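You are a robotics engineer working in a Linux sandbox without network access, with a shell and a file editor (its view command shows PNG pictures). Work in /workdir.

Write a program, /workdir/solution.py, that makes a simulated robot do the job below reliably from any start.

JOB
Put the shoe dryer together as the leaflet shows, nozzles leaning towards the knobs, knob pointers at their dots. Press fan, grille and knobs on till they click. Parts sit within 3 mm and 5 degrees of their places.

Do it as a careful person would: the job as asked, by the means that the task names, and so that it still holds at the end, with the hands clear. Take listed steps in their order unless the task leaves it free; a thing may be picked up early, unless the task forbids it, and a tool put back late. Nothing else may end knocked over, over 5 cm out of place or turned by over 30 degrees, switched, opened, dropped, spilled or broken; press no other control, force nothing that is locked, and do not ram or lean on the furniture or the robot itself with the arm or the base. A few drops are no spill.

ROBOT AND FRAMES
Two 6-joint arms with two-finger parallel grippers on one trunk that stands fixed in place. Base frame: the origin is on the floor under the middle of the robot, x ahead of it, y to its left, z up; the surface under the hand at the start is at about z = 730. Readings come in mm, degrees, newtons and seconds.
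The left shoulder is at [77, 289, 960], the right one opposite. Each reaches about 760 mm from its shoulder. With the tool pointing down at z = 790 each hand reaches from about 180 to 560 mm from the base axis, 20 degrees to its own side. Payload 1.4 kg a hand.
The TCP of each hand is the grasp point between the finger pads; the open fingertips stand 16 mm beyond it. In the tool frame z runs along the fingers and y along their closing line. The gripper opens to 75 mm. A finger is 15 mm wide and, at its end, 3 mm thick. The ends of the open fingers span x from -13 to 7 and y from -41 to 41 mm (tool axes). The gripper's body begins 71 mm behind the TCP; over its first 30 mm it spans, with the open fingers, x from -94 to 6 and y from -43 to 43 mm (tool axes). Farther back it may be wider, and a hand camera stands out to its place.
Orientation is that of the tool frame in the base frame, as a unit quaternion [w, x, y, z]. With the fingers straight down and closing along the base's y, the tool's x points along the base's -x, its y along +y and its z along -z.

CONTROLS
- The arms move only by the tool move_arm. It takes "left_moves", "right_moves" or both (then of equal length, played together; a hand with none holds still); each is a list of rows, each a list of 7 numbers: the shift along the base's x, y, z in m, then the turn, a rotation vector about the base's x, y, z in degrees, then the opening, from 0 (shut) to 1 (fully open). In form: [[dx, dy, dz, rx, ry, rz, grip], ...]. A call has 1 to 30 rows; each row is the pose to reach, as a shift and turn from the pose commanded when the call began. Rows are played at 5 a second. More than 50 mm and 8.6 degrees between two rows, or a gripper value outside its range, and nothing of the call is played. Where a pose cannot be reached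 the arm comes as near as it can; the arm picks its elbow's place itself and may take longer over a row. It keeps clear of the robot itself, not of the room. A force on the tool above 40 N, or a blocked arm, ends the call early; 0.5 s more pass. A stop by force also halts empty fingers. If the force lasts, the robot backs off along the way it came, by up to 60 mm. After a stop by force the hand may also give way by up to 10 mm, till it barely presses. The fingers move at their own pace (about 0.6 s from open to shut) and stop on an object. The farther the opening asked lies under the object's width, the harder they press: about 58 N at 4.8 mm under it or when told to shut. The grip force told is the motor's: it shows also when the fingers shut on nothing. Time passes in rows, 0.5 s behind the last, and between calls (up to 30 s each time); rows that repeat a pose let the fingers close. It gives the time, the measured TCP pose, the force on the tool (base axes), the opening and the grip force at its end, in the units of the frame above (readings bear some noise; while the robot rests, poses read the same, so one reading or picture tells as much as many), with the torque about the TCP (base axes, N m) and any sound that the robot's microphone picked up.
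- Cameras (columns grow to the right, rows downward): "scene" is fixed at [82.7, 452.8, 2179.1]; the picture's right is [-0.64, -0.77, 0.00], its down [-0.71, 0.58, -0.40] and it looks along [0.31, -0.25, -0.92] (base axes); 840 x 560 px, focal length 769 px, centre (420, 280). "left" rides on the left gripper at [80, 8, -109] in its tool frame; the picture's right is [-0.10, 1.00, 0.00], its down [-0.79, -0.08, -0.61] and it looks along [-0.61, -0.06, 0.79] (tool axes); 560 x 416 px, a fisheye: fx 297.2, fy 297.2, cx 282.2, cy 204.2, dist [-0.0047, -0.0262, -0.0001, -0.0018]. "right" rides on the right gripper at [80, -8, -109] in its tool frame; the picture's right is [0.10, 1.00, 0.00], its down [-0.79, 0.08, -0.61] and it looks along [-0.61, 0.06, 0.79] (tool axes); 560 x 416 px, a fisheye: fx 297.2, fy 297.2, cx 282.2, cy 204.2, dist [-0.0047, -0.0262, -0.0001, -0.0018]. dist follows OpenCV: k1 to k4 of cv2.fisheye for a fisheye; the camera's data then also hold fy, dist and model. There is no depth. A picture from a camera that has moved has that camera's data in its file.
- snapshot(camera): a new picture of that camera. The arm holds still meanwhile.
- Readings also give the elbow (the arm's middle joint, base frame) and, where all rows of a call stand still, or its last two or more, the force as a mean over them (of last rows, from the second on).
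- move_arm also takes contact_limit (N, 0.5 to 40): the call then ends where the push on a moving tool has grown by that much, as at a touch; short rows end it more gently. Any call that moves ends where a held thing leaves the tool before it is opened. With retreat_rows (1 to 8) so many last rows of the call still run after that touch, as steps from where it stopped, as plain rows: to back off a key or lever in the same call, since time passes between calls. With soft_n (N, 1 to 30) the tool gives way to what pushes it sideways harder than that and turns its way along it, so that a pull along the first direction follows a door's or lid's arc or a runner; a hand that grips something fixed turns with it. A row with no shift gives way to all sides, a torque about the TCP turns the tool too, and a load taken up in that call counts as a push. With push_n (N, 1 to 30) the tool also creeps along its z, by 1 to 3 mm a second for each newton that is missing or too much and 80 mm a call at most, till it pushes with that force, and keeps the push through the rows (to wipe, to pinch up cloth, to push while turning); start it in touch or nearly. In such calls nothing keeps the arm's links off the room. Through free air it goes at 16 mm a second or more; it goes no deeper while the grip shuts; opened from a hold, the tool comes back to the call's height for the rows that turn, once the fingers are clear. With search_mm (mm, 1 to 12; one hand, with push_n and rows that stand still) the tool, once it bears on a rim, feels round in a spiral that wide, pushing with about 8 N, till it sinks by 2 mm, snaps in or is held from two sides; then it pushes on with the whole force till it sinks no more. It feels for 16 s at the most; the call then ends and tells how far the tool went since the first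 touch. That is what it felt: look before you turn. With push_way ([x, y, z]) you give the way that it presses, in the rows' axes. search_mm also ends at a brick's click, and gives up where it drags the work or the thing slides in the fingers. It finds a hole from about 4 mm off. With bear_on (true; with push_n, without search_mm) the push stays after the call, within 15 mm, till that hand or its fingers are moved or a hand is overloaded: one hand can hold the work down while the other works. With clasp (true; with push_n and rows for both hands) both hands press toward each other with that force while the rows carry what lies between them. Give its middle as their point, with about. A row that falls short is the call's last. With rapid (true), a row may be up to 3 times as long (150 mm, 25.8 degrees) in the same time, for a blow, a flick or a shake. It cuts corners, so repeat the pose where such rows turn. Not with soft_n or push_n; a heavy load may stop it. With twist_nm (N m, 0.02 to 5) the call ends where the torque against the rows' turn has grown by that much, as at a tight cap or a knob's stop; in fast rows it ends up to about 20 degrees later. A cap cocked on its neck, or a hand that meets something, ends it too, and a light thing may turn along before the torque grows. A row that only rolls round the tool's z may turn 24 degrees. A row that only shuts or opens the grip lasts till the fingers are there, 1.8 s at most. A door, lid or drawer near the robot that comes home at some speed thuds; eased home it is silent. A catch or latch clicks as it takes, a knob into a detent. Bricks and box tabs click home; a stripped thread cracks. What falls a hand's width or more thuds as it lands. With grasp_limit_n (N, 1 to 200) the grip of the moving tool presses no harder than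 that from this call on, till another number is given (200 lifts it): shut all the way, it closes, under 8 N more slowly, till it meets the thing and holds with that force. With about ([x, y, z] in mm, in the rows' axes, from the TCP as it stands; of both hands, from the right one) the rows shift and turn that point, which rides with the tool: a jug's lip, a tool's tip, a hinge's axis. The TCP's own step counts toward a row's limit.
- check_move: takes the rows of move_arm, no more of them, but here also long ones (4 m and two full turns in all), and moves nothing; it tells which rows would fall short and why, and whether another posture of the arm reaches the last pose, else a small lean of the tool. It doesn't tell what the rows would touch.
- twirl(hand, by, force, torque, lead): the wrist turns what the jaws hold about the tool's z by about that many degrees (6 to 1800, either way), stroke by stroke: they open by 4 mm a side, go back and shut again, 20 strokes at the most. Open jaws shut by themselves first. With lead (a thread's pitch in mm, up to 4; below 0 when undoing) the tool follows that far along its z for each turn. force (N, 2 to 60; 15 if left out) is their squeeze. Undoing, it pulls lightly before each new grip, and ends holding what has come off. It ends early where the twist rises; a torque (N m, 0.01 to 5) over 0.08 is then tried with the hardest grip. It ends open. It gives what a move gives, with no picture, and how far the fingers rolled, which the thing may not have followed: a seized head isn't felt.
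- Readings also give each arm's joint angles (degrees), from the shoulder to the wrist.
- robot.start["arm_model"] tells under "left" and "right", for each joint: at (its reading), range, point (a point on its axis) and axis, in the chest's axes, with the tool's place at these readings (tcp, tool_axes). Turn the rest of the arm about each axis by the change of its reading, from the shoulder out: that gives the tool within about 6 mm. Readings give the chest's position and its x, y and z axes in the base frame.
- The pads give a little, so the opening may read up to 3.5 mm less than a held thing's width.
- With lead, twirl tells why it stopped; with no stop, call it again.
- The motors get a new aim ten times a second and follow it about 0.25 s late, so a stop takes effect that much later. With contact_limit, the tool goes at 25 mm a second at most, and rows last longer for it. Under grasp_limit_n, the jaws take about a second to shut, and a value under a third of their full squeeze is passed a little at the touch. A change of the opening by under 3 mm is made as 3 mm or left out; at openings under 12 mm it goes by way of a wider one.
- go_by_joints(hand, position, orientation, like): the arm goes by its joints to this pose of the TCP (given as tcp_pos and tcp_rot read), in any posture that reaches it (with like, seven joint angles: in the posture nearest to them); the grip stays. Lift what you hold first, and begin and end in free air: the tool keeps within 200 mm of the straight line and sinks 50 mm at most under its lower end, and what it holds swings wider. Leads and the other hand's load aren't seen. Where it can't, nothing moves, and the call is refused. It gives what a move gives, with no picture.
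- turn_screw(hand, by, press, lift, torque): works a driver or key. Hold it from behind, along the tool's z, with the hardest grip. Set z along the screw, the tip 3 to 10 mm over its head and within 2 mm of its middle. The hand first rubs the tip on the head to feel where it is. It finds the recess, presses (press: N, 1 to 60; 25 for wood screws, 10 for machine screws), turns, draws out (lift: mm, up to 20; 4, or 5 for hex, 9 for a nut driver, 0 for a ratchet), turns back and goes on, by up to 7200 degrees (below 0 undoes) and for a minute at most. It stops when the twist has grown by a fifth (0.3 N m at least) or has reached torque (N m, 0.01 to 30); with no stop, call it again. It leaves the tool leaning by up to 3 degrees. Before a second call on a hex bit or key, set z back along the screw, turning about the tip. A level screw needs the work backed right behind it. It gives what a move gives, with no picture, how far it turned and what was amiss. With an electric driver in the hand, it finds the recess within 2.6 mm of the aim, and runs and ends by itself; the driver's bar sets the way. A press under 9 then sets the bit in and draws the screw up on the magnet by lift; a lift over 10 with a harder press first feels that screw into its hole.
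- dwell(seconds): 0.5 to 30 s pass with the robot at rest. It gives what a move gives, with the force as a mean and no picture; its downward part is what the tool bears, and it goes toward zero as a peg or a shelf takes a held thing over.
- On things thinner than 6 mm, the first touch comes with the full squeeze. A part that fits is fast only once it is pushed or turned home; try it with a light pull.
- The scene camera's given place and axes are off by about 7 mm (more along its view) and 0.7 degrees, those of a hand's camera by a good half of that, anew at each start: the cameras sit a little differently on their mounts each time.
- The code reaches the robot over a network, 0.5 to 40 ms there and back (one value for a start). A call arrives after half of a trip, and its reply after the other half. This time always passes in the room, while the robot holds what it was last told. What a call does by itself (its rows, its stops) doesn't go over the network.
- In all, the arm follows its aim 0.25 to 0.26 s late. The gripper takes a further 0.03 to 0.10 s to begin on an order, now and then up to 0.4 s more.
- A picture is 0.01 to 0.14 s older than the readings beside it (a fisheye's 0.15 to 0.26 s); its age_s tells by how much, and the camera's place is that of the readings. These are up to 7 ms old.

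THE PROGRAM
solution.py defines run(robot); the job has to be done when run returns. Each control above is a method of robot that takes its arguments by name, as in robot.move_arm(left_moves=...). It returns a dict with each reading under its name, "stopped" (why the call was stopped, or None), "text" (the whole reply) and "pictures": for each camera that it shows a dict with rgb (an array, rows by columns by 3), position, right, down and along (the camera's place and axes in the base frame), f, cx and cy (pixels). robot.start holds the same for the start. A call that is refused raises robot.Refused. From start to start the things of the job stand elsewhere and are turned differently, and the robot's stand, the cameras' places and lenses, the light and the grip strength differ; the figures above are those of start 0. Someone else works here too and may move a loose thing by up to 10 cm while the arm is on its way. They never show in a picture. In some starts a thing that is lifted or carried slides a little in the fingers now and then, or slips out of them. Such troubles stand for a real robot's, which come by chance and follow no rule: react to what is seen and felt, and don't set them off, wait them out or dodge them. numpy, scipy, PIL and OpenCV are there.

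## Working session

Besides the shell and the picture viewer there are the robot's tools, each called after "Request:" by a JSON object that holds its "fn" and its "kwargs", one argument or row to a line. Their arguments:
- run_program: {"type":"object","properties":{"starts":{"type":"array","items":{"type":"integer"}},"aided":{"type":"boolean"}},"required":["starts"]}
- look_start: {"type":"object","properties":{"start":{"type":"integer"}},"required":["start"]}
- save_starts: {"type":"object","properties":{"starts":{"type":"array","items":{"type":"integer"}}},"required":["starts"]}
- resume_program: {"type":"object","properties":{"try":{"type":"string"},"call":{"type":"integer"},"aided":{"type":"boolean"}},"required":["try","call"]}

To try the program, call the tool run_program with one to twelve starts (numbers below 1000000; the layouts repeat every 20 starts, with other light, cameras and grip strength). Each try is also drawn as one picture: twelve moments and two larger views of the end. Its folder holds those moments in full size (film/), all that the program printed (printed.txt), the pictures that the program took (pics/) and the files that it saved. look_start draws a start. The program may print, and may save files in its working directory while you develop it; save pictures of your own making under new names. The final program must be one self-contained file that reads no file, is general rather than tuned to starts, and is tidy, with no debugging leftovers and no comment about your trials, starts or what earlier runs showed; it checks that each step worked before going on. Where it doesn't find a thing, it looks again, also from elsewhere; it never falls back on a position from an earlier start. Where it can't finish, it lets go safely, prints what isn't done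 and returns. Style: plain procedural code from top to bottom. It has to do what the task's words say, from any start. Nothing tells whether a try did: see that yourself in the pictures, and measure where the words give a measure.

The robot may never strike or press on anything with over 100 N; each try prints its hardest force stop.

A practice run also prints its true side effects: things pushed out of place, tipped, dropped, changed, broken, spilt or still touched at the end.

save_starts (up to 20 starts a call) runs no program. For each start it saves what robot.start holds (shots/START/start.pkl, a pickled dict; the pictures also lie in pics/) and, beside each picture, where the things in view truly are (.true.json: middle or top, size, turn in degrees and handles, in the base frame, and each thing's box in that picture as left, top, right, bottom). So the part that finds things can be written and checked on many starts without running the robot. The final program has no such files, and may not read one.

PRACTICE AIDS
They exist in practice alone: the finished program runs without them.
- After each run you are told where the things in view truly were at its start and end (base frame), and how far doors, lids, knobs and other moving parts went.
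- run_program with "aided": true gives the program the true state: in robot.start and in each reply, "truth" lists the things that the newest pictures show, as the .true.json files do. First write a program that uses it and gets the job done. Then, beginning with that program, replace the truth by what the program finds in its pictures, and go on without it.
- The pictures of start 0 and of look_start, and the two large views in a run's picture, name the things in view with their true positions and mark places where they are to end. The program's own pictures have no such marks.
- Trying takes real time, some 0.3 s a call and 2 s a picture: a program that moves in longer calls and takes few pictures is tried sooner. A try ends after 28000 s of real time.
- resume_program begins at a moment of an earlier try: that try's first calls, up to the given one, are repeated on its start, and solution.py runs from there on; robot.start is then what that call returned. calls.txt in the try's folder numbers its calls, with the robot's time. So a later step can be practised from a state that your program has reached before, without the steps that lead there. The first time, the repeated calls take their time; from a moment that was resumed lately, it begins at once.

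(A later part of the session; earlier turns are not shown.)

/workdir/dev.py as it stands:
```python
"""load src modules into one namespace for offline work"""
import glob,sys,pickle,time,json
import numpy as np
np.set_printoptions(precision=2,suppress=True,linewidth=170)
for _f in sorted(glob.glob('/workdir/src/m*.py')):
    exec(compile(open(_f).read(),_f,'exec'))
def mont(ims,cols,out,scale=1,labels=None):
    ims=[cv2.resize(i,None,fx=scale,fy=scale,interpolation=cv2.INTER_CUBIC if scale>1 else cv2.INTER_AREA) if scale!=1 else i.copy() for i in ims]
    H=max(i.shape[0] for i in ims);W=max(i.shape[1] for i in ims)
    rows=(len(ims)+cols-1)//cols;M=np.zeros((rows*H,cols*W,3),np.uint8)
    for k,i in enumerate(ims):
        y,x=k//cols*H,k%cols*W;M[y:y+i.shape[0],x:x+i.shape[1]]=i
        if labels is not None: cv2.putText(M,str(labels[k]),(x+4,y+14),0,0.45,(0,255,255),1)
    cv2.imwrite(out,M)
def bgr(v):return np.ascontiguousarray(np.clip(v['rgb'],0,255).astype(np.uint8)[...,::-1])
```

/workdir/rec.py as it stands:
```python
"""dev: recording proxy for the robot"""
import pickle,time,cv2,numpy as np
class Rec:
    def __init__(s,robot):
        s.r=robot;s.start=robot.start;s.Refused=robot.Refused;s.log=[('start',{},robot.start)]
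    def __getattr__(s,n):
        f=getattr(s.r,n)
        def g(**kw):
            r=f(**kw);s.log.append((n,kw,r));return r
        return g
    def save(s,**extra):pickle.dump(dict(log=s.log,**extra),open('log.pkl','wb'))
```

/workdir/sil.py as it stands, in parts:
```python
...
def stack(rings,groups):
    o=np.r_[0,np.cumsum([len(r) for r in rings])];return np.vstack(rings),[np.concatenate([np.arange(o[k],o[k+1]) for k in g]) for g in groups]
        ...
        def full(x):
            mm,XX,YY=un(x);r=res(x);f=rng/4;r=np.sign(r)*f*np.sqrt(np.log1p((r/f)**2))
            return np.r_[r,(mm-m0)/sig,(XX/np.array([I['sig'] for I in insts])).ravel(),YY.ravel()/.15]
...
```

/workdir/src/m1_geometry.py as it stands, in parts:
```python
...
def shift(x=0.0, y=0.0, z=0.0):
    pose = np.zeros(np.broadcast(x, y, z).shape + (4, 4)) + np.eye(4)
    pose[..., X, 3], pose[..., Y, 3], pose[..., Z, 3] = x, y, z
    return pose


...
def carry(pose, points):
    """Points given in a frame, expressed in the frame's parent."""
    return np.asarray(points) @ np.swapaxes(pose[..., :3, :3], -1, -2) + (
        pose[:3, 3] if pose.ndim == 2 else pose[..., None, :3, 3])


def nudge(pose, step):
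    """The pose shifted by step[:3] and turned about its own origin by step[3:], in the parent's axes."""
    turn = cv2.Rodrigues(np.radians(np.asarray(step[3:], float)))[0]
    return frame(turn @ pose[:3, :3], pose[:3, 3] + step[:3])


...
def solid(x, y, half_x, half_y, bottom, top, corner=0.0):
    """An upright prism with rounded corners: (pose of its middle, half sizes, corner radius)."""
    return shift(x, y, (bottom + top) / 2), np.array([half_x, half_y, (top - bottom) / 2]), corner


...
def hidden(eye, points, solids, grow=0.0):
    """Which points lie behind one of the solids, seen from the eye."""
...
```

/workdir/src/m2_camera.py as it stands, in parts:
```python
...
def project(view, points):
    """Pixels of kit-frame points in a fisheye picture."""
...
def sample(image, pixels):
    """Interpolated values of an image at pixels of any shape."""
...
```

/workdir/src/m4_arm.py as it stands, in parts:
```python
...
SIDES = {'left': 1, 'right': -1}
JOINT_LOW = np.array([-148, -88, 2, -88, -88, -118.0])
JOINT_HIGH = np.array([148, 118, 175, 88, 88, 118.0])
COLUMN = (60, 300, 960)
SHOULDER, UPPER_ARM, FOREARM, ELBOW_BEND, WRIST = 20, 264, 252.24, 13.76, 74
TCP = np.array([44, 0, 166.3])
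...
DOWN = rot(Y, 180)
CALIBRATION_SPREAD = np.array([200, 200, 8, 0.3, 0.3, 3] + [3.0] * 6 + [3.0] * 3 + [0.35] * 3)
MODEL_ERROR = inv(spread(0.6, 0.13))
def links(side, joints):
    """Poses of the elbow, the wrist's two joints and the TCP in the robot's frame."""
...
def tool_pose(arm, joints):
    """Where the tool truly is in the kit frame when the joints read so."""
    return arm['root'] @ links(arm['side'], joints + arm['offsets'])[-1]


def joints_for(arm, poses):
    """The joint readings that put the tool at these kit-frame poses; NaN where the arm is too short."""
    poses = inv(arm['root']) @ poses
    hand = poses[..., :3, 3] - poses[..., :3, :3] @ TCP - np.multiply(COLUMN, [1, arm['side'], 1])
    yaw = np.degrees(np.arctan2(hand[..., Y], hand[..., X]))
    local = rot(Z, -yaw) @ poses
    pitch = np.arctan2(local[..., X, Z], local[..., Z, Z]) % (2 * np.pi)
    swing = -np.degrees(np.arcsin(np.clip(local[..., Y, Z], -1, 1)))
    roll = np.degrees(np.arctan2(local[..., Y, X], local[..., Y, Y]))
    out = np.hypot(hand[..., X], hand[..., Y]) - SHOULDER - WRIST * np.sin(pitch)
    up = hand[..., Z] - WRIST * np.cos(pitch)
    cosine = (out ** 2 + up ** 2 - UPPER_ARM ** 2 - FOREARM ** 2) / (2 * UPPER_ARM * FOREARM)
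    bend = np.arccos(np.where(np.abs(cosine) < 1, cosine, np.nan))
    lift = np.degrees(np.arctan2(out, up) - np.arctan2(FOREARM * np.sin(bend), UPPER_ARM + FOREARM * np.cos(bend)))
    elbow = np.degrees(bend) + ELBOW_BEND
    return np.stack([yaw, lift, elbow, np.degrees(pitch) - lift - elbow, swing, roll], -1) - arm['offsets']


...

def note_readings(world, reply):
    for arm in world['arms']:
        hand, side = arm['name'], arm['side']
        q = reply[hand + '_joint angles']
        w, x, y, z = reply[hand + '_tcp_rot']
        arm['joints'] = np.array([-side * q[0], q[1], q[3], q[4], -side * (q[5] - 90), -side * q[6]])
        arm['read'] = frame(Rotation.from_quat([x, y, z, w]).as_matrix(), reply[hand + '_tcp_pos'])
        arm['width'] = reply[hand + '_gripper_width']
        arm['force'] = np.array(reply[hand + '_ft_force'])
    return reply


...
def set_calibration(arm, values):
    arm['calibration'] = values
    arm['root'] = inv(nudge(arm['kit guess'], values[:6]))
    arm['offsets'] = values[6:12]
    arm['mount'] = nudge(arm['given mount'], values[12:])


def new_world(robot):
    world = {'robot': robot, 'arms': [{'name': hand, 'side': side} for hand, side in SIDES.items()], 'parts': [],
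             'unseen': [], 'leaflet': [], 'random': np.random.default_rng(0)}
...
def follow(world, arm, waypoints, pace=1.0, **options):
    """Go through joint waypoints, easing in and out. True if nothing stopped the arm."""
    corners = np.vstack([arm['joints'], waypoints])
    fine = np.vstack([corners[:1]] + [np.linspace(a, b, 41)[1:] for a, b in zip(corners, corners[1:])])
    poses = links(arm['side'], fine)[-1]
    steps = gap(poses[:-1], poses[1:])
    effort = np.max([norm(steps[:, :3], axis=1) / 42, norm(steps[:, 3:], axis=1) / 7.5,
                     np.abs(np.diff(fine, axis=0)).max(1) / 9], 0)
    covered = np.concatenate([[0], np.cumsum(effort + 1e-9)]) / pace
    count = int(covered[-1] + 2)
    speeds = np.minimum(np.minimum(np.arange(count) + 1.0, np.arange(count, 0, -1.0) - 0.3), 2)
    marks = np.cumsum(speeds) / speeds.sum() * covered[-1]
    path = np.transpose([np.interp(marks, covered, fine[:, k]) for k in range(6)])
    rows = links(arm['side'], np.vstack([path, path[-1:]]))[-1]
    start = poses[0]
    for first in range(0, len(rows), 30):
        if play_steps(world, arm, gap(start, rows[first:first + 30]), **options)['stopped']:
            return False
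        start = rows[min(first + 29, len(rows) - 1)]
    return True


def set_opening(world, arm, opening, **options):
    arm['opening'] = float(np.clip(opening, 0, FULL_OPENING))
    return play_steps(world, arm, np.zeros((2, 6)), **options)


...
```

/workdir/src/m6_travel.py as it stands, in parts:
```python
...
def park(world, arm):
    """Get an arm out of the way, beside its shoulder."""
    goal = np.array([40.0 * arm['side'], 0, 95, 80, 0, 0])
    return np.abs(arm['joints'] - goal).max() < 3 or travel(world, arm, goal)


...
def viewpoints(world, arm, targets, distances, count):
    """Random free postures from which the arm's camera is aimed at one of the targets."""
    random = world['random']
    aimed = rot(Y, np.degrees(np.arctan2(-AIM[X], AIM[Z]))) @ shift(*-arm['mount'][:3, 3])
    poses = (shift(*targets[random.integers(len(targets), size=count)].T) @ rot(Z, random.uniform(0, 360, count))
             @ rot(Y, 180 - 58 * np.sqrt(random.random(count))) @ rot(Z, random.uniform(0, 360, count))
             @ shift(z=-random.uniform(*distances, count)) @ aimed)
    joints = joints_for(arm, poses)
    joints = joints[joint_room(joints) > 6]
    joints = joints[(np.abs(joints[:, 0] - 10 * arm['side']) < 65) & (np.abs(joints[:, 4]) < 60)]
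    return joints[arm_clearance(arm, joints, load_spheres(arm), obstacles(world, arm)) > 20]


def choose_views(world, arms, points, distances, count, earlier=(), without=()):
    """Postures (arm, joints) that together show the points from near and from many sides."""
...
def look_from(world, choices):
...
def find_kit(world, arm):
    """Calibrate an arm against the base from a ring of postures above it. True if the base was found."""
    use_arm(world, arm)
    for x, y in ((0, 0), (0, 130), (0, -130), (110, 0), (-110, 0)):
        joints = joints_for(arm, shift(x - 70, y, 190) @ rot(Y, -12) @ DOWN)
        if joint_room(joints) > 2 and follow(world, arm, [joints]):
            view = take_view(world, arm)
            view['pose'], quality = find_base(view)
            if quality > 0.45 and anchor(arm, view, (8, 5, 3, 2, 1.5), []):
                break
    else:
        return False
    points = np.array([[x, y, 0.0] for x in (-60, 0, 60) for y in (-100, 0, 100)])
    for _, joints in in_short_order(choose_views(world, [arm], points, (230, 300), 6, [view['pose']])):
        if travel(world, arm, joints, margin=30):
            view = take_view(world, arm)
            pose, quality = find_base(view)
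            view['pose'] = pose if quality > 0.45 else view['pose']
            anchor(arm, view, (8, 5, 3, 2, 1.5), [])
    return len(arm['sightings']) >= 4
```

```bash
cd /workdir; cat > t6.py <<'EOF'
from dev import *
TR={'0':[499,-9,800],'12':[549,-59,800]}
def grav(side,J):
    def U(a):
        e,w_,h,T=links(side,a);z=lambda P:P[...,2,3]
        return (1.5*z(e)/2+1.2*(z(e)*.4+z(w_)*.6)+.4*z(h)+.9*carry(T,[[-30,0,-100]])[:,0,2])*9.81e-3
    return np.stack([(U(J+np.eye(6)[j]*.01)-U(J))/np.radians(.01) for j in range(6)],1)
for st in TR:
  for arm in pickle.load(open(f'runs/008_start{st}/log.pkl','rb'))['arms']:
    J,Rn,S,W=(np.array(c) for c in zip(*arm['sightings']));sd=arm['side'];K=shift(*-np.array(TR[st],float));G=grav(sd,J);T0=links(sd,J)[-1]
    nom={'root':np.eye(4),'side':sd,'offsets':np.zeros(6)}
    def A(x):return shift(*x[12:15])@links(sd,J+x[:6])[-1]
    def Ar(x):return nudge(np.eye(4),x[12:18])@links(sd,J+x[:6])[-1]
    def B(x):
        q=joints_for(nom,shift(*x[12:15])@T0);q=np.where(np.isnan(q),J,q);return links(sd,q+x[:6])[-1]
    def Ag(x):return shift(*x[12:15])@links(sd,J+x[:6]+np.r_[0,x[15:19],0]*G)[-1]
    def D(x):
        T=links(sd,J+x[:6])[-1];T[:,:3,3]=links(sd,J+x[12:18])[-1][:,:3,3];return T
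    def Dk(x):
        T=links(sd,J+x[:6])[-1];T[:,:3,3]=T0[:,:3,3]+x[15]*(T[:,:3,3]-T0[:,:3,3])+x[12:15];return T
    def E(x):
        T=links(sd,J+x[:6])[-1];T[:,:3,3]=T0[:,:3,3]+x[12:15]+(T0[:,:3,3]-[450,0,900])@x[15:24].reshape(3,3)/100;return T
    print('start',st,arm['name'])
    for f,n in((A,15),(Ar,18),(B,15),(Ag,19),(D,18),(Dk,16),(E,24)):
        def res(x):return np.r_[np.einsum('nij,nj->ni',W,gap(K@f(x)@Rn@nudge(arm['given mount'],x[6:12]),S)).ravel(),x[:6]/5,x[6:9]/5,x[9:12]/.5,x[12:]/30]
        r=least_squares(res,np.zeros(n));print(' ',f.__name__,round(2*r.cost),r.x.round(1).tolist())
EOF
python3 t6.py
```

```text
start 0 left
  A 283 [0.8, -0.2, 0.7, -1.3, 1.8, -1.3, 7.3, -1.7, -4.8, -0.1, -0.1, -0.0, -2.9, 2.2, 1.3]
  Ar 143 [0.9, 0.3, 0.5, -1.1, 2.2, -1.5, 6.7, -1.6, -4.9, 0.0, 0.1, 0.0, 8.1, 10.1, -2.9, 0.4, -0.7, -0.2]
  B 283 [0.8, -0.2, 0.8, -1.3, 1.8, -1.3, 7.3, -1.7, -4.8, -0.1, -0.1, -0.0, -2.8, 2.2, 1.3]
  Ag 233 [0.9, -0.7, -0.6, -1.1, 1.8, -1.1, 7.4, -1.8, -4.7, -0.0, -0.1, 0.0, -2.6, 1.2, -0.1, -0.0, -0.3, -0.2, 0.3]
  D 274 [1.1, -0.3, -0.3, -0.3, 1.8, -0.8, 8.8, 8.0, -7.4, -0.0, -0.0, -0.1, 0.9, -0.1, 0.6, -0.5, 2.1, -13.6]
  Dk 283 [0.8, -0.2, 0.7, -1.2, 1.8, -1.2, 7.3, -1.8, -5.0, -0.1, -0.1, -0.0, -2.7, 2.2, 0.9, 0.9]
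  E 239 [1.1, -0.2, -0.2, -0.2, 1.8, -1.0, 6.7, -4.1, -6.5, -0.0, -0.1, 0.0, -0.9, 3.3, -2.3, 0.0, 0.2, 2.4, 0.5, 0.0, 1.0, -1.1, -0.6, -0.4]
start 0 right
  A 288 [0.3, -0.1, 0.0, 0.2, 1.3, -3.1, 5.3, -3.6, -3.4, 0.5, -0.5, 0.0, -0.8, 4.0, -1.4]
  Ar 126 [-1.4, 0.8, -0.2, 0.4, 0.6, -2.9, 5.1, -3.4, -3.8, 0.4, -0.4, 0.0, 10.6, -2.5, -5.8, -0.2, -1.2, 1.6]
  B 288 [0.3, -0.0, 0.0, 0.3, 1.3, -3.1, 5.3, -3.6, -3.4, 0.5, -0.5, 0.0, -0.8, 4.0, -1.3]
  Ag 232 [0.2, -1.6, 2.2, 0.4, 1.3, -3.1, 5.4, -3.4, -3.8, 0.4, -0.5, 0.0, 0.9, 5.3, -5.7, -0.1, 0.4, -1.0, 0.0]
  D 271 [0.0, 0.1, 0.1, 0.1, 1.3, -3.3, 5.5, -1.9, -3.0, 0.4, -0.5, 0.0, 0.5, 0.5, -0.7, 0.9, 0.6, -5.0]
  Dk 277 [0.2, -0.3, 0.1, 0.3, 1.3, -3.1, 5.5, -4.9, -3.5, 0.4, -0.5, 0.0, -1.1, 3.9, -1.7, 0.5]
  E 176 [0.1, 0.0, 0.0, 0.0, 1.4, -3.3, 6.5, -5.9, -4.2, 0.4, -0.5, 0.0, -0.2, 2.3, -2.7, -1.0, 0.6, -0.5, 0.1, -0.7, -1.2, -1.5, -1.0, -0.6]
start 12 left
  A 204 [-0.5, 0.4, -1.1, 6.3, -2.2, -1.1, 4.0, -1.4, -1.8, -0.2, -0.5, 0.0, 18.2, -1.0, -6.6]
  Ar 154 [1.6, 0.1, -1.1, 6.6, -1.9, -1.2, 4.3, -1.3, -2.3, -0.2, -0.5, 0.0, 13.1, 7.9, -11.9, 0.4, -0.3, -2.1]
  B 210 [-0.4, 0.3, -0.9, 6.2, -2.2, -1.0, 4.1, -1.4, -1.5, -0.2, -0.6, 0.0, 18.6, -1.4, -5.6]
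  Ag 152 [-0.4, -0.8, 0.8, 6.3, -2.2, -1.0, 4.1, -1.4, -2.0, -0.2, -0.4, 0.0, 19.1, -2.0, -9.9, -0.1, 0.4, -0.9, 0.1]
  D 1024 [-0.1, 1.8, 1.8, 1.8, -2.1, -0.9, 3.0, -4.1, 8.1, -0.3, -0.5, 0.2, 0.6, 1.8, -3.5, 5.7, -1.6, 4.7]
  Dk 197 [-0.5, 0.5, -1.0, 6.2, -2.2, -1.1, 4.0, -1.4, -2.1, -0.2, -0.5, 0.0, 18.9, -1.3, -5.8, 1.1]
  E 798 [-0.3, 1.9, 1.9, 1.9, -2.3, -0.8, 7.4, -1.1, 4.9, -0.2, -0.5, -0.0, 3.9, 11.1, -3.8, -3.4, -1.9, -3.9, -1.7, -4.4, 2.9, -1.6, 2.0, -3.7]
start 12 right
  A 155 [-0.1, 0.3, 0.0, 1.6, -0.2, 3.4, -0.6, 2.9, -6.6, 0.4, -0.3, -0.0, 5.1, -1.0, 1.5]
  Ar 87 [-1.1, 0.5, 0.2, 1.6, -0.5, 3.5, -1.0, 2.5, -7.1, 0.3, -0.3, -0.0, 9.1, -5.6, -2.0, -0.2, -0.5, 1.0]
  B 159 [-0.1, 0.3, -0.0, 1.6, -0.2, 3.4, -0.6, 2.9, -6.5, 0.4, -0.3, -0.0, 5.0, -0.9, 1.4]
  Ag 100 [-0.1, -0.6, -1.0, 1.9, -0.2, 3.4, -0.9, 2.9, -7.2, 0.4, -0.3, -0.0, 5.9, -0.6, -2.1, -0.0, -0.2, -0.4, 0.5]
  D 259 [-0.1, 0.6, 0.6, 0.6, -0.2, 3.2, -0.8, 1.7, -3.8, 0.3, -0.3, 0.1, -0.5, 0.4, -1.0, 1.8, -0.7, 4.8]
  Dk 118 [-0.1, 0.4, 0.0, 1.3, -0.2, 3.4, -0.8, 1.5, -7.9, 0.4, -0.3, -0.0, 7.2, -0.3, 4.1, 1.5]
  E 212 [-0.0, 0.6, 0.6, 0.6, -0.1, 3.5, -0.2, 5.5, -5.5, 0.3, -0.3, -0.1, 0.3, -5.5, -2.9, -0.4, -0.1, -0.3, -0.0, -1.8, -0.9, -3.2, -0.3, 0.9]
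```

```bash
cd /workdir; python3 - <<'EOF'
s=open('/workdir/src/m4_arm.py').read()
a=s.index('def joints_for');b=s.index('def note_readings')
s=s[:a]+'''def solve_joints(side, poses):
    """Joint angles for tool poses in the robot's frame; NaN where the arm is too short."""
    hand = poses[..., :3, 3] - poses[..., :3, :3] @ TCP - np.multiply(COLUMN, [1, side, 1])
    yaw = np.degrees(np.arctan2(hand[..., Y], hand[..., X]))
    local = rot(Z, -yaw) @ poses
    pitch = np.arctan2(local[..., X, Z], local[..., Z, Z]) % (2 * np.pi)
    swing = -np.degrees(np.arcsin(np.clip(local[..., Y, Z], -1, 1)))
    roll = np.degrees(np.arctan2(local[..., Y, X], local[..., Y, Y]))
    out = np.hypot(hand[..., X], hand[..., Y]) - SHOULDER - WRIST * np.sin(pitch)
    up = hand[..., Z] - WRIST * np.cos(pitch)
    cosine = (out ** 2 + up ** 2 - UPPER_ARM ** 2 - FOREARM ** 2) / (2 * UPPER_ARM * FOREARM)
    bend = np.arccos(np.where(np.abs(cosine) < 1, cosine, np.nan))
    lift = np.degrees(np.arctan2(out, up) - np.arctan2(FOREARM * np.sin(bend), UPPER_ARM + FOREARM * np.cos(bend)))
    elbow = np.degrees(bend) + ELBOW_BEND
    return np.stack([yaw, lift, elbow, np.degrees(pitch) - lift - elbow, swing, roll], -1)


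def joints_for(arm, poses):
    """The joint readings that put the tool at these kit-frame poses."""
    return solve_joints(arm['side'], inv(arm['root']) @ poses) - arm['offsets']


def joint_room(arm, poses):
    """Degrees left to the nearest limit, for the joints as read and as they truly stand; -99 out of reach."""
    both = np.stack([joints_for(arm, poses), solve_joints(arm['side'], inv(arm['stand']) @ poses)])
    return np.nan_to_num(np.minimum(both - JOINT_LOW, JOINT_HIGH - both).min((0, -1)), nan=-99)


'''+s[b:]
s=s.replace("JOINT_LOW = np.array([-148, -88, 2, -88, -88, -118.0])","JOINT_LOW = np.array([-148, -88, 34, -88, -88, -118.0])")
s=s.replace("[200, 200, 8, 0.3, 0.3, 3]","[200, 200, 10, 0.5, 0.5, 3]")
s=s.replace("""    arm['mount'] = nudge(arm['given mount'], values[12:])
""","""    arm['mount'] = nudge(arm['given mount'], values[12:])
    usual = np.array([-15 * arm['side'], 40, 80, 55, 0, 0])
    read = arm['root'] @ links(arm['side'], usual)[-1]
    arm['stand'] = shift(*gap(read, tool_pose(arm, usual))[:3]) @ arm['root']
""")
s=s.replace("np.vstack([path, path[-1:]])","np.vstack([path] + [path[-1:]] * 2)")
open('/workdir/src/m4_arm.py','w').write(s)
s=open('/workdir/src/m6_travel.py').read()
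s=s.replace("""    joints = joints_for(arm, poses)
    joints = joints[joint_room(joints) > 6]
""","""    joints = joints_for(arm, poses[joint_room(arm, poses) > 8])
""")
s=s.replace("""        joints = joints_for(arm, shift(x - 70, y, 190) @ rot(Y, -12) @ DOWN)
        if joint_room(joints) > 2 and follow(world, arm, [joints]):""","""        pose = shift(x - 70, y, 175) @ rot(Y, -15) @ DOWN
        if joint_room(arm, pose) > 5 and follow(world, arm, [joints_for(arm, pose)]):""")
s=s.replace("0, 95, 80, 0, 0]","-5, 105, 65, 0, 0]")
open('/workdir/src/m6_travel.py','w').write(s)
EOF
cat > /workdir/solution.py <<'EOF'
import sys
sys.path.insert(0,'/workdir')
from dev import *
from rec import Rec
def run(robot):
    t=time.time();r=Rec(robot);w=new_world(r)
    w['unseen']=[solid(0,0,600,900,TABLE,50),solid(450,330,300,330,TABLE,330)]
    L,Rr=w['arms'];views=[]
    for arm in w['arms']:
        follow(w,arm,[np.array([40.0*arm['side'],-5,105,65,0,0])])
    pts=np.array([[x,y,-40.] for x in range(-190,300,40) for y in range(-440,441,40) if not(abs(x)<85 and abs(y)<140)])
    for arm in w['arms']:
        if arm is Rr: Rr['kit guess']=inv(L['stand']);set_calibration(Rr,Rr['calibration'])
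        ok=find_kit(w,arm);print(ok,len(arm['sightings']),end=' ')
    for arm in w['arms']:set_opening(w,arm,0)
    ch=choose_views(w,w['arms'],pts,(260,360),20)
    views=look_from(w,sorted(ch,key=lambda c:c[0]['side']))
    for arm in w['arms']:park(w,arm);print(len(arm['sightings']),end=' ')
    for v in views:v['rgb']=v['rgb'].round().astype(np.uint8);v['open']=v['open'].astype(np.uint8)
    r.save(views=views,arms=w['arms']);print(len(views),round(time.time()-t))
EOF
```

```text
(no output)
```

Request:
{"fn": "run_program", "kwargs": {
  "starts": [1,2,3,4,8,14,16,17,19]
}}

```text
start 1: the program ran to its end; ended at 120 s after 74 calls; force stops 0; side effects: none; picture: runs/010_start1/film.png
truly, at the start (base frame, mm): long duct middle [544.0, 508.0, 744.0], turned -177.0 degrees; dryer nozzle middle [588.0, -165.0, 773.0], turned -135.0 degrees; long duct middle [403.0, 256.0, 793.0], turned -80.0 degrees; dryer nozzle middle [626.0, -246.0, 773.0], turned 14.0 degrees; long duct middle [592.0, 332.0, 781.0], turned 48.0 degrees; dryer nozzle middle [395.0, -173.0, 752.0], turned -163.0 degrees; long duct middle [377.0, 506.0, 744.0], turned 23.0 degrees; dryer nozzle middle [498.0, -331.0, 784.0], turned 51.0 degrees; short duct middle [489.0, 245.0, 781.0], turned -1.0 degrees; charcoal cartridge middle [260.0, 386.0, 763.0], turned -91.0 degrees; short duct middle [592.0, 146.0, 769.0], turned -139.0 degrees; charcoal cartridge middle [481.0, 315.0, 763.0], turned 12.0 degrees; dust filter middle [274.0, -279.0, 748.0], turned -120.0 degrees; heat knob middle [281.0, 128.0, 750.0], turned 23.0 degrees; timer knob middle [287.0, -43.0, 750.0], turned 137.0 degrees; fan wheel middle [497.0, -244.0, 753.0], turned 103.0 degrees
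truly, at the end (base frame, mm): long duct middle [544.0, 508.0, 744.0], turned -177.0 degrees; dryer nozzle middle [588.0, -165.0, 773.0], turned -135.0 degrees; long duct middle [403.0, 256.0, 793.0], turned -80.0 degrees; dryer nozzle middle [626.0, -246.0, 773.0], turned 14.0 degrees; long duct middle [592.0, 332.0, 781.0], turned 48.0 degrees; dryer nozzle middle [395.0, -173.0, 752.0], turned -163.0 degrees; long duct middle [377.0, 506.0, 744.0], turned 23.0 degrees; dryer nozzle middle [498.0, -331.0, 784.0], turned 51.0 degrees; short duct middle [489.0, 245.0, 781.0], turned -1.0 degrees; charcoal cartridge middle [260.0, 386.0, 763.0], turned -91.0 degrees; short duct middle [592.0, 146.0, 769.0], turned -139.0 degrees; charcoal cartridge middle [481.0, 315.0, 763.0], turned 12.0 degrees; dust filter middle [274.0, -279.0, 748.0], turned -120.0 degrees; heat knob middle [281.0, 128.0, 750.0], turned 23.0 degrees; timer knob middle [287.0, -43.0, 750.0], turned 137.0 degrees; fan wheel middle [497.0, -244.0, 753.0], turned 103.0 degrees
True 7 True 7 17 16 19 63

start 2: the program ran to its end; ended at 135 s after 75 calls; force stops 0; side effects: none; picture: runs/010_start2/film.png
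truly, at the start (base frame, mm): long duct middle [452.0, 417.0, 744.0], turned 5.0 degrees; dryer nozzle middle [598.0, -280.0, 754.0], turned -89.0 degrees; long duct middle [574.0, 31.0, 744.0], turned 40.0 degrees; dryer nozzle middle [475.0, -399.0, 786.0], turned -90.0 degrees; long duct middle [542.0, -6.0, 781.0], turned 146.0 degrees; dryer nozzle middle [403.0, -338.0, 784.0], turned -75.0 degrees; long duct middle [280.0, 429.0, 744.0], turned 179.0 degrees; dryer nozzle middle [325.0, -378.0, 784.0], turned 175.0 degrees; short duct middle [276.0, -12.0, 780.0], turned -70.0 degrees; charcoal cartridge middle [261.0, 243.0, 763.0], turned -71.0 degrees; short duct middle [345.0, 211.0, 780.0], turned -58.0 degrees; charcoal cartridge middle [520.0, 127.0, 763.0], turned 20.0 degrees; dust filter middle [229.0, -399.0, 748.0], turned -97.0 degrees; heat knob middle [213.0, -5.0, 750.0], turned 149.0 degrees; timer knob middle [216.0, -90.0, 750.0], turned -160.0 degrees; fan wheel middle [247.0, -218.0, 753.0], turned -141.0 degrees
truly, at the end (base frame, mm): long duct middle [452.0, 417.0, 744.0], turned 5.0 degrees; dryer nozzle middle [598.0, -280.0, 754.0], turned -89.0 degrees; long duct middle [574.0, 31.0, 744.0], turned 40.0 degrees; dryer nozzle middle [475.0, -399.0, 786.0], turned -90.0 degrees; long duct middle [542.0, -6.0, 781.0], turned 146.0 degrees; dryer nozzle middle [403.0, -338.0, 784.0], turned -75.0 degrees; long duct middle [280.0, 429.0, 744.0], turned 179.0 degrees; dryer nozzle middle [325.0, -378.0, 784.0], turned 175.0 degrees; short duct middle [276.0, -12.0, 780.0], turned -70.0 degrees; charcoal cartridge middle [261.0, 243.0, 763.0], turned -71.0 degrees; short duct middle [345.0, 211.0, 780.0], turned -58.0 degrees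; charcoal cartridge middle [520.0, 127.0, 763.0], turned 20.0 degrees; dust filter middle [229.0, -399.0, 748.0], turned -97.0 degrees; heat knob middle [213.0, -5.0, 750.0], turned 149.0 degrees; timer knob middle [216.0, -90.0, 750.0], turned -160.0 degrees; fan wheel middle [247.0, -218.0, 753.0], turned -141.0 degrees
True 7 True 7 15 19 20 69

start 3: the program ran to its end; ended at 127 s after 75 calls; force stops 0; side effects: none; picture: runs/010_start3/film.png
truly, at the start (base frame, mm): long duct middle [644.0, 387.0, 781.0], turned -16.0 degrees; dryer nozzle middle [543.0, -250.0, 784.0], turned 90.0 degrees; long duct middle [663.0, 309.0, 748.0], turned 132.0 degrees; dryer nozzle middle [618.0, -294.0, 784.0], turned 4.0 degrees; dryer nozzle middle [467.0, -218.0, 784.0], turned 92.0 degrees; long duct middle [492.0, 469.0, 748.0], turned -100.0 degrees; dryer nozzle middle [456.0, -293.0, 784.0], turned 38.0 degrees; short duct middle [444.0, 222.0, 780.0], turned -171.0 degrees; charcoal cartridge middle [458.0, 328.0, 763.0], turned -15.0 degrees; short duct middle [535.0, 239.0, 781.0], turned -134.0 degrees; charcoal cartridge middle [316.0, 261.0, 763.0], turned -43.0 degrees; dust filter middle [344.0, -384.0, 748.0], turned 76.0 degrees; heat knob middle [328.0, 27.0, 750.0], turned -64.0 degrees; timer knob middle [290.0, -66.0, 742.0], turned 79.0 degrees; fan wheel middle [670.0, -204.0, 742.0], turned 83.0 degrees; fan grille middle [368.0, 186.0, 754.0], turned -90.0 degrees
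truly, at the end (base frame, mm): long duct middle [644.0, 387.0, 781.0], turned -16.0 degrees; dryer nozzle middle [543.0, -250.0, 784.0], turned 90.0 degrees; long duct middle [663.0, 309.0, 748.0], turned 132.0 degrees; dryer nozzle middle [618.0, -294.0, 784.0], turned 4.0 degrees; long duct middle [671.0, 175.0, 763.0], turned 82.0 degrees; dryer nozzle middle [467.0, -218.0, 784.0], turned 92.0 degrees; long duct middle [492.0, 469.0, 748.0], turned -100.0 degrees; dryer nozzle middle [456.0, -293.0, 784.0], turned 38.0 degrees; short duct middle [444.0, 222.0, 780.0], turned -171.0 degrees; charcoal cartridge middle [458.0, 328.0, 763.0], turned -15.0 degrees; short duct middle [535.0, 239.0, 781.0], turned -134.0 degrees; charcoal cartridge middle [316.0, 261.0, 763.0], turned -43.0 degrees; dust filter middle [344.0, -384.0, 748.0], turned 76.0 degrees; heat knob middle [328.0, 27.0, 750.0], turned -64.0 degrees; timer knob middle [290.0, -66.0, 742.0], turned 79.0 degrees; fan wheel middle [670.0, -204.0, 742.0], turned 83.0 degrees
True 7 True 7 17 17 20 63

start 4: the program ran to its end; ended at 116 s after 75 calls; force stops 0; side effects: none; picture: runs/010_start4/film.png
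truly, at the start (base frame, mm): long duct middle [608.0, 430.0, 781.0], turned 87.0 degrees; dryer nozzle middle [525.0, -174.0, 786.0], turned -90.0 degrees; long duct middle [528.0, 311.0, 794.0], turned -90.0 degrees; dryer nozzle middle [551.0, -239.0, 784.0], turned -68.0 degrees; long duct middle [659.0, 70.0, 748.0], turned 22.0 degrees; dryer nozzle middle [351.0, -177.0, 784.0], turned 24.0 degrees; long duct middle [382.0, 360.0, 792.0], turned 111.0 degrees; dryer nozzle middle [430.0, -299.0, 786.0], turned -90.0 degrees; short duct middle [314.0, 92.0, 780.0], turned -96.0 degrees; charcoal cartridge middle [281.0, 371.0, 763.0], turned 156.0 degrees; short duct middle [608.0, 324.0, 769.0], turned -105.0 degrees; charcoal cartridge middle [609.0, 262.0, 752.0], turned -133.0 degrees; dust filter middle [258.0, -288.0, 748.0], turned 135.0 degrees; heat knob middle [230.0, 124.0, 742.0], turned -94.0 degrees; timer knob middle [268.0, -72.0, 750.0], turned -160.0 degrees; fan wheel middle [256.0, -167.0, 753.0], turned 6.0 degrees
truly, at the end (base frame, mm): long duct middle [608.0, 430.0, 781.0], turned 87.0 degrees; dryer nozzle middle [525.0, -174.0, 786.0], turned -90.0 degrees; long duct middle [528.0, 311.0, 794.0], turned -90.0 degrees; dryer nozzle middle [551.0, -239.0, 784.0], turned -68.0 degrees; long duct middle [659.0, 70.0, 748.0], turned 22.0 degrees; dryer nozzle middle [351.0, -177.0, 784.0], turned 24.0 degrees; long duct middle [382.0, 360.0, 792.0], turned 111.0 degrees; dryer nozzle middle [430.0, -299.0, 786.0], turned -90.0 degrees; short duct middle [314.0, 92.0, 780.0], turned -96.0 degrees; charcoal cartridge middle [281.0, 371.0, 763.0], turned 156.0 degrees; short duct middle [608.0, 324.0, 769.0], turned -105.0 degrees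; charcoal cartridge middle [609.0, 262.0, 752.0], turned -133.0 degrees; dust filter middle [258.0, -288.0, 748.0], turned 135.0 degrees; heat knob middle [230.0, 124.0, 742.0], turned -94.0 degrees; timer knob middle [268.0, -72.0, 750.0], turned -160.0 degrees; fan wheel middle [256.0, -167.0, 753.0], turned 6.0 degrees
True 7 True 7 18 16 20 61

start 8: the program ran to its end; ended at 141 s after 76 calls; force stops 0; side effects: none; picture: runs/010_start8/film.png
truly, at the start (base frame, mm): long duct middle [573.0, 364.0, 754.0], turned -85.0 degrees; dryer nozzle middle [560.0, -163.0, 773.0], turned -148.0 degrees; long duct middle [552.0, 202.0, 781.0], turned 126.0 degrees; dryer nozzle middle [517.0, -279.0, 761.0], turned -87.0 degrees; long duct middle [351.0, 212.0, 792.0], turned 92.0 degrees; dryer nozzle middle [375.0, -238.0, 784.0], turned 71.0 degrees; long duct middle [287.0, 510.0, 748.0], turned 58.0 degrees; dryer nozzle middle [418.0, -319.0, 784.0], turned -89.0 degrees; short duct middle [604.0, 76.0, 744.0], turned 66.0 degrees; charcoal cartridge middle [328.0, 401.0, 763.0], turned 44.0 degrees; short duct middle [330.0, 309.0, 780.0], turned -91.0 degrees; charcoal cartridge middle [258.0, 316.0, 763.0], turned -164.0 degrees; dust filter middle [254.0, -337.0, 748.0], turned -62.0 degrees; heat knob middle [285.0, 84.0, 750.0], turned -95.0 degrees; timer knob middle [267.0, -77.0, 750.0], turned -57.0 degrees; fan wheel middle [307.0, -149.0, 753.0], turned -117.0 degrees
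truly, at the end (base frame, mm): long duct middle [573.0, 364.0, 754.0], turned -85.0 degrees; dryer nozzle middle [560.0, -163.0, 773.0], turned -148.0 degrees; long duct middle [552.0, 202.0, 781.0], turned 126.0 degrees; dryer nozzle middle [517.0, -279.0, 761.0], turned -87.0 degrees; long duct middle [351.0, 212.0, 792.0], turned 92.0 degrees; dryer nozzle middle [375.0, -238.0, 784.0], turned 71.0 degrees; long duct middle [287.0, 510.0, 748.0], turned 58.0 degrees; dryer nozzle middle [418.0, -319.0, 784.0], turned -89.0 degrees; short duct middle [604.0, 76.0, 744.0], turned 66.0 degrees; charcoal cartridge middle [328.0, 401.0, 763.0], turned 44.0 degrees; short duct middle [330.0, 309.0, 780.0], turned -91.0 degrees; charcoal cartridge middle [258.0, 316.0, 763.0], turned -164.0 degrees; dust filter middle [254.0, -337.0, 748.0], turned -62.0 degrees; heat knob middle [285.0, 84.0, 750.0], turned -95.0 degrees; timer knob middle [267.0, -77.0, 750.0], turned -57.0 degrees; fan wheel middle [307.0, -149.0, 753.0], turned -117.0 degrees
True 7 True 7 18 16 20 64

start 14: the program ran to its end; ended at 130 s after 75 calls; force stops 0; side effects: none; picture: runs/010_start14/film.png
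truly, at the start (base frame, mm): long duct middle [635.0, 430.0, 781.0], turned -91.0 degrees; dryer nozzle middle [646.0, -97.0, 773.0], turned 165.0 degrees; long duct middle [672.0, 341.0, 760.0], turned 147.0 degrees; dryer nozzle middle [663.0, -258.0, 773.0], turned 30.0 degrees; long duct middle [618.0, 212.0, 792.0], turned -179.0 degrees; dryer nozzle middle [545.0, -139.0, 784.0], turned 75.0 degrees; long duct middle [437.0, 529.0, 744.0], turned -151.0 degrees; dryer nozzle middle [476.0, -233.0, 784.0], turned -38.0 degrees; short duct middle [661.0, 159.0, 753.0], turned 175.0 degrees; charcoal cartridge middle [342.0, 422.0, 763.0], turned 1.0 degrees; short duct middle [493.0, 236.0, 782.0], turned -90.0 degrees; charcoal cartridge middle [370.0, 94.0, 763.0], turned 55.0 degrees; dust filter middle [396.0, -329.0, 748.0], turned 160.0 degrees; heat knob middle [322.0, 102.0, 750.0], turned 28.0 degrees; timer knob middle [369.0, 33.0, 750.0], turned -111.0 degrees; fan wheel middle [297.0, -151.0, 752.0], turned 179.0 degrees
truly, at the end (base frame, mm): long duct middle [635.0, 430.0, 781.0], turned -91.0 degrees; dryer nozzle middle [646.0, -97.0, 773.0], turned 165.0 degrees; long duct middle [672.0, 341.0, 760.0], turned 147.0 degrees; dryer nozzle middle [663.0, -258.0, 773.0], turned 30.0 degrees; long duct middle [618.0, 212.0, 792.0], turned -179.0 degrees; dryer nozzle middle [545.0, -139.0, 784.0], turned 75.0 degrees; long duct middle [437.0, 529.0, 744.0], turned -151.0 degrees; dryer nozzle middle [476.0, -233.0, 784.0], turned -38.0 degrees; short duct middle [661.0, 159.0, 753.0], turned 175.0 degrees; charcoal cartridge middle [342.0, 422.0, 763.0], turned 1.0 degrees; short duct middle [493.0, 236.0, 782.0], turned -90.0 degrees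; charcoal cartridge middle [370.0, 94.0, 763.0], turned 55.0 degrees; dust filter middle [396.0, -329.0, 748.0], turned 160.0 degrees; heat knob middle [322.0, 102.0, 750.0], turned 28.0 degrees; timer knob middle [369.0, 33.0, 750.0], turned -111.0 degrees; fan wheel middle [297.0, -151.0, 752.0], turned 179.0 degrees
True 7 True 7 18 16 20 66

start 16: the program ran to its end; ended at 124 s after 75 calls; force stops 0; side effects: none; picture: runs/010_start16/film.png
truly, at the start (base frame, mm): long duct middle [598.0, 339.0, 781.0], turned 12.0 degrees; dryer nozzle middle [533.0, -232.0, 784.0], turned -101.0 degrees; long duct middle [489.0, 231.0, 792.0], turned -90.0 degrees; dryer nozzle middle [527.0, -407.0, 751.0], turned 69.0 degrees; long duct middle [623.0, 196.0, 755.0], turned -93.0 degrees; dryer nozzle middle [491.0, -209.0, 760.0], turned -132.0 degrees; long duct middle [392.0, 406.0, 792.0], turned -103.0 degrees; dryer nozzle middle [384.0, -362.0, 757.0], turned 104.0 degrees; short duct middle [405.0, 259.0, 781.0], turned -117.0 degrees; charcoal cartridge middle [274.0, 344.0, 763.0], turned 142.0 degrees; short duct middle [610.0, 256.0, 769.0], turned -176.0 degrees; charcoal cartridge middle [304.0, 290.0, 763.0], turned -31.0 degrees; dust filter middle [280.0, -310.0, 748.0], turned 97.0 degrees; heat knob middle [260.0, 79.0, 750.0], turned 119.0 degrees; timer knob middle [232.0, 37.0, 742.0], turned 88.0 degrees; fan wheel middle [263.0, -94.0, 753.0], turned -71.0 degrees
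truly, at the end (base frame, mm): long duct middle [598.0, 339.0, 781.0], turned 12.0 degrees; dryer nozzle middle [533.0, -232.0, 784.0], turned -101.0 degrees; long duct middle [489.0, 231.0, 792.0], turned -90.0 degrees; dryer nozzle middle [527.0, -407.0, 751.0], turned 69.0 degrees; long duct middle [623.0, 196.0, 755.0], turned -93.0 degrees; dryer nozzle middle [491.0, -209.0, 760.0], turned -132.0 degrees; long duct middle [392.0, 406.0, 792.0], turned -103.0 degrees; dryer nozzle middle [384.0, -362.0, 757.0], turned 104.0 degrees; short duct middle [405.0, 259.0, 781.0], turned -117.0 degrees; charcoal cartridge middle [274.0, 344.0, 763.0], turned 142.0 degrees; short duct middle [610.0, 256.0, 769.0], turned -176.0 degrees; charcoal cartridge middle [304.0, 290.0, 763.0], turned -31.0 degrees; dust filter middle [280.0, -310.0, 748.0], turned 97.0 degrees; heat knob middle [260.0, 79.0, 750.0], turned 119.0 degrees; timer knob middle [232.0, 37.0, 742.0], turned 88.0 degrees; fan wheel middle [263.0, -94.0, 753.0], turned -71.0 degrees
True 7 True 7 18 16 20 64

start 17: the program ran to its end; ended at 124 s after 86 calls; force stops 0; side effects: none; picture: runs/010_start17/film.png
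truly, at the start (base frame, mm): long duct middle [570.0, 505.0, 748.0], turned -98.0 degrees; dryer nozzle middle [524.0, -174.0, 786.0], turned -90.0 degrees; long duct middle [300.0, 330.0, 792.0], turned -1.0 degrees; dryer nozzle middle [504.0, -238.0, 784.0], turned 90.0 degrees; long duct middle [599.0, 207.0, 781.0], turned -130.0 degrees; dryer nozzle middle [379.0, -186.0, 784.0], turned 32.0 degrees; long duct middle [421.0, 526.0, 744.0], turned 171.0 degrees; dryer nozzle middle [437.0, -339.0, 785.0], turned -129.0 degrees; short duct middle [616.0, 78.0, 769.0], turned -144.0 degrees; charcoal cartridge middle [332.0, 473.0, 736.0], turned 91.0 degrees; short duct middle [315.0, 147.0, 780.0], turned 152.0 degrees; charcoal cartridge middle [613.0, 299.0, 752.0], turned -177.0 degrees; dust filter middle [299.0, -285.0, 748.0], turned 147.0 degrees; heat knob middle [256.0, 125.0, 750.0], turned -63.0 degrees; timer knob middle [282.0, -38.0, 750.0], turned -125.0 degrees; fan wheel middle [588.0, -52.0, 750.0], turned 59.0 degrees
truly, at the end (base frame, mm): long duct middle [570.0, 505.0, 748.0], turned -98.0 degrees; dryer nozzle middle [524.0, -174.0, 786.0], turned -90.0 degrees; long duct middle [300.0, 330.0, 792.0], turned -1.0 degrees; dryer nozzle middle [504.0, -238.0, 784.0], turned 90.0 degrees; long duct middle [599.0, 207.0, 781.0], turned -130.0 degrees; dryer nozzle middle [379.0, -186.0, 784.0], turned 32.0 degrees; long duct middle [421.0, 526.0, 744.0], turned 171.0 degrees; dryer nozzle middle [437.0, -339.0, 785.0], turned -129.0 degrees; short duct middle [616.0, 78.0, 769.0], turned -144.0 degrees; charcoal cartridge middle [332.0, 473.0, 736.0], turned 91.0 degrees; short duct middle [315.0, 147.0, 780.0], turned 152.0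 degrees; charcoal cartridge middle [613.0, 299.0, 752.0], turned -177.0 degrees; dust filter middle [299.0, -285.0, 748.0], turned 147.0 degrees; heat knob middle [256.0, 125.0, 750.0], turned -63.0 degrees; timer knob middle [282.0, -38.0, 750.0], turned -125.0 degrees; fan wheel middle [588.0, -52.0, 750.0], turned 59.0 degrees
True 7 True 7 18 16 20 63

start 19: the program ran to its end; ended at 131 s after 75 calls; force stops 0; side effects: none; picture: runs/010_start19/film.png
truly, at the start (base frame, mm): long duct middle [645.0, 302.0, 781.0], turned -62.0 degrees; dryer nozzle middle [543.0, -258.0, 784.0], turned 157.0 degrees; long duct middle [578.0, 261.0, 794.0], turned -90.0 degrees; dryer nozzle middle [662.0, -356.0, 773.0], turned 148.0 degrees; long duct middle [670.0, 61.0, 763.0], turned 165.0 degrees; dryer nozzle middle [410.0, -236.0, 784.0], turned -149.0 degrees; long duct middle [550.0, 460.0, 744.0], turned -14.0 degrees; dryer nozzle middle [517.0, -354.0, 786.0], turned -95.0 degrees; short duct middle [493.0, 261.0, 782.0], turned -90.0 degrees; charcoal cartridge middle [327.0, 414.0, 736.0], turned -124.0 degrees; short duct middle [648.0, 200.0, 769.0], turned 145.0 degrees; charcoal cartridge middle [439.0, 210.0, 763.0], turned -126.0 degrees; dust filter middle [351.0, -383.0, 748.0], turned -63.0 degrees; heat knob middle [338.0, 86.0, 750.0], turned -111.0 degrees; timer knob middle [385.0, -28.0, 750.0], turned -155.0 degrees; fan wheel middle [305.0, -139.0, 753.0], turned 147.0 degrees
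truly, at the end (base frame, mm): long duct middle [645.0, 302.0, 781.0], turned -62.0 degrees; dryer nozzle middle [543.0, -258.0, 784.0], turned 157.0 degrees; long duct middle [578.0, 261.0, 794.0], turned -90.0 degrees; dryer nozzle middle [662.0, -356.0, 773.0], turned 148.0 degrees; long duct middle [670.0, 61.0, 763.0], turned 165.0 degrees; dryer nozzle middle [410.0, -236.0, 784.0], turned -149.0 degrees; long duct middle [550.0, 460.0, 744.0], turned -14.0 degrees; dryer nozzle middle [517.0, -354.0, 786.0], turned -95.0 degrees; short duct middle [493.0, 261.0, 782.0], turned -90.0 degrees; charcoal cartridge middle [327.0, 414.0, 736.0], turned -124.0 degrees; short duct middle [648.0, 200.0, 769.0], turned 145.0 degrees; charcoal cartridge middle [439.0, 210.0, 763.0], turned -126.0 degrees; dust filter middle [351.0, -383.0, 748.0], turned -63.0 degrees; heat knob middle [338.0, 86.0, 750.0], turned -111.0 degrees; timer knob middle [385.0, -28.0, 750.0], turned -155.0 degrees; fan wheel middle [305.0, -139.0, 753.0], turned 147.0 degrees
True 7 True 7 16 18 20 68
```

```bash
cd /workdir; cat >> dev.py <<'EOF'
SURVEYS={int(f.split('start')[1].split('/')[0]):f for f in sorted(glob.glob('/workdir/runs/008_*/log.pkl')+glob.glob('/workdir/runs/010_*/log.pkl')+glob.glob('/workdir/runs/*/survey.pkl'))}
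def load(s):
    d=pickle.load(open(SURVEYS[s],'rb'))
    for v in d['views']:v['rgb']=v['rgb'].astype(np.float32);v['open']=v['open'].astype(np.float32)
    for a in d['arms']:set_calibration(a,a['calibration'])
    o=np.mean([inv(a['stand'])[:3,3] for a in d['arms']],0);d['origin']=np.array([round((o[0]-399)/50)*50+399,round((o[1]+59)/50)*50-59,800.])
    T={}
    for f in glob.glob(f'/workdir/shots/{s%20}/pics/*.true.json'):
        for t in json.load(open(f))['things']:T[tuple(t['centre'])]=dict(t,c=np.array(t['centre'])-d['origin'])
    d['truth']=list(T.values());return d
EOF
cat > t7.py <<'EOF'
from dev import *
D={}
for s in SURVEYS:
    d=load(s);print(s,d['origin'],[(inv(a['stand'])[:3,3]-d['origin']).round() for a in d['arms']],'range',np.min([t['c'] for t in d['truth']],0),np.max([t['c'] for t in d['truth']],0))
    rnd=np.random.default_rng(0)
    def at(v,P,hide=True):
        u=project(v,P);k=sample(v['open'],u)>.99
        if hide:k&=~hidden(v['pose'][:3,3],P,FIXTURES,-1)
        return sample(v['rgb'],u[k]) if k.any() else np.zeros((0,3))
    box=lambda x0,x1,y0,y1,z,n=60:np.c_[rnd.uniform(x0,x1,n),rnd.uniform(y0,y1,n),np.full(n,z)]
    for arm in d['arms']:
        V=[v for v in d['views'] if any(np.allclose(v['joints'],q[0]) for q in arm['sightings'])]
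        wood=[at(v,box(-190,120,-380,380,BOARD,400)) for v in V];ref=np.median(np.vstack(wood),0);cast=ref/ref[1]
        D.setdefault('cast',[]).append(cast[None])
        for v,wd in zip(V,wood):
            if len(wd)<30:continue
            g=np.array([1.3,1,.63])/cast*120/np.median(wd[:,1])
            for n,P in (('wood',box(-190,120,-380,380,BOARD)),('table',box(210,330,-400,-20,TABLE)),('mat',box(135,185,-320,20,TABLE)),('base',box(-30,-25,-80,80,1.))):D.setdefault(n,[]).append(at(v,P)*g)
            for t in d['truth']:D.setdefault(t['name'],[]).append(at(v,t['c']+rnd.normal(0,3,(30,3)))*g)
im=np.full((700,1400,3),255,np.uint8)
for n,L in D.items():
    c=np.vstack(L)
    if n=='cast':print(n,c.mean(0),c.std(0));continue
    u=np.log((c[:,0]+6)/(c[:,1]+6));w=np.log((c[:,2]+6)/(c[:,1]+6));l=np.log((c.max(1)+6)/126)
    print(f'{n:20}',np.percentile(u,[10,50,90]),np.percentile(w,[10,50,90]),np.percentile(l,[5,50,95]))
    for k in rnd.permutation(len(c))[:1200]:
        col=np.clip(c[k,::-1],0,230).tolist();cv2.circle(im,(int(350+u[k]*180),int(350-w[k]*180)),1,col,-1)
        cv2.circle(im,(int(1050+u[k]*180),int(200-l[k]*180)),1,col,-1)
cv2.imwrite('tmp/a.png',im)
EOF
python3 t7.py
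```

```text
0 [499.  -9. 800.] [array([-1., -2.,  1.]), array([1., 1., 0.])] range [-188. -371.  -56.] [216. 388.  -8.]
12 [549. -59. 800.] [array([ 2., -7.,  2.]), array([ 2.,  1., -1.])] range [-181. -368.  -56.] [246. 483. -14.]
1 [449.  41. 800.] [array([-0., -3.,  1.]), array([-2.,  0., -0.])] range [-189. -372.  -56.] [177. 467.  -7.]
14 [499.  41. 800.] [array([-1., -4.,  1.]), array([3., 3., 1.])] range [-202. -370.  -56.] [173. 488.  -8.]
16 [449.  41. 800.] [array([-1.,  1.,  1.]), array([-2.,  1.,  1.])] range [-217. -448.  -58.] [174. 365.  -8.]
17 [449.  41. 800.] [array([-1., -2.,  1.]), array([ 2.,  4., -0.])] range [-193. -380.  -64.] [167. 485.  -8.]
19 [499.  -9. 800.] [array([-0., -3.,  0.]), array([-1.,  4.,  1.])] range [-194. -374.  -64.] [171. 469.  -6.]
2 [399. -59. 800.] [array([ 0., -1.,  1.]), array([1., 6., 3.])] range [-186. -340.  -56.] [199. 488. -14.]
3 [499.  -9. 800.] [array([ 0., -2.,  1.]), array([-1.,  3.,  0.])] range [-209. -375.  -58.] [171. 478. -16.]
4 [449.  41. 800.] [array([-2., -3.,  0.]), array([-2., -0.,  1.])] range [-219. -340.  -58.] [210. 389.  -6.]
8 [399.  41. 800.] [array([-1., -1.,  2.]), array([-1.,  4.,  2.])] range [-145. -378.  -56.] [205. 469.  -8.]
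cast [1.19 1.   0.73] [0.04 0.   0.02]
wood                 [0.08 0.25 0.29] [-0.51 -0.44 -0.21] [-0.92  0.25  0.63]
table                [-0.25 -0.1  -0.06] [-0.3  -0.28 -0.22] [-0.26  0.16  0.53]
mat                  [-0.38  0.07  0.1 ] [-0.21 -0.17 -0.15] [-0.39  0.27  0.7 ]
base                 [0.07 0.09 0.12] [-0.2  -0.17 -0.14] [0.49 0.78 1.09]
long duct            [0.03 0.07 0.12] [-0.24 -0.15 -0.12] [-0.81 -0.12  0.47]
dryer nozzle         [-1.02 -0.74 -0.33] [-0.36 -0.18 -0.15] [-0.78 -0.21  0.31]
short duct           [0.07 0.14 0.22] [-0.37 -0.22 -0.13] [-1.75 -1.03 -0.2 ]
charcoal cartridge   [-0.56 -0.4  -0.19] [-1.   -0.85 -0.65] [-0.98 -0.37  0.42]
dust filter          [0.17 0.24 0.29] [-1.25 -1.01 -0.63] [-0.16  0.35  0.79]
heat knob            [0.65 1.1  1.27] [-0.38 -0.26 -0.18] [-0.52  0.17  0.75]
timer knob           [-0.46 -0.34 -0.11] [0.19 0.4  0.46] [-0.86 -0.01  0.48]
fan wheel            [0.59 0.87 1.  ] [-1.79 -1.46 -0.75] [-0.15  0.23  0.78]
fan grille           [0.05 0.08 0.11] [-0.17 -0.12 -0.08] [-2.33 -1.54 -0.01]
```

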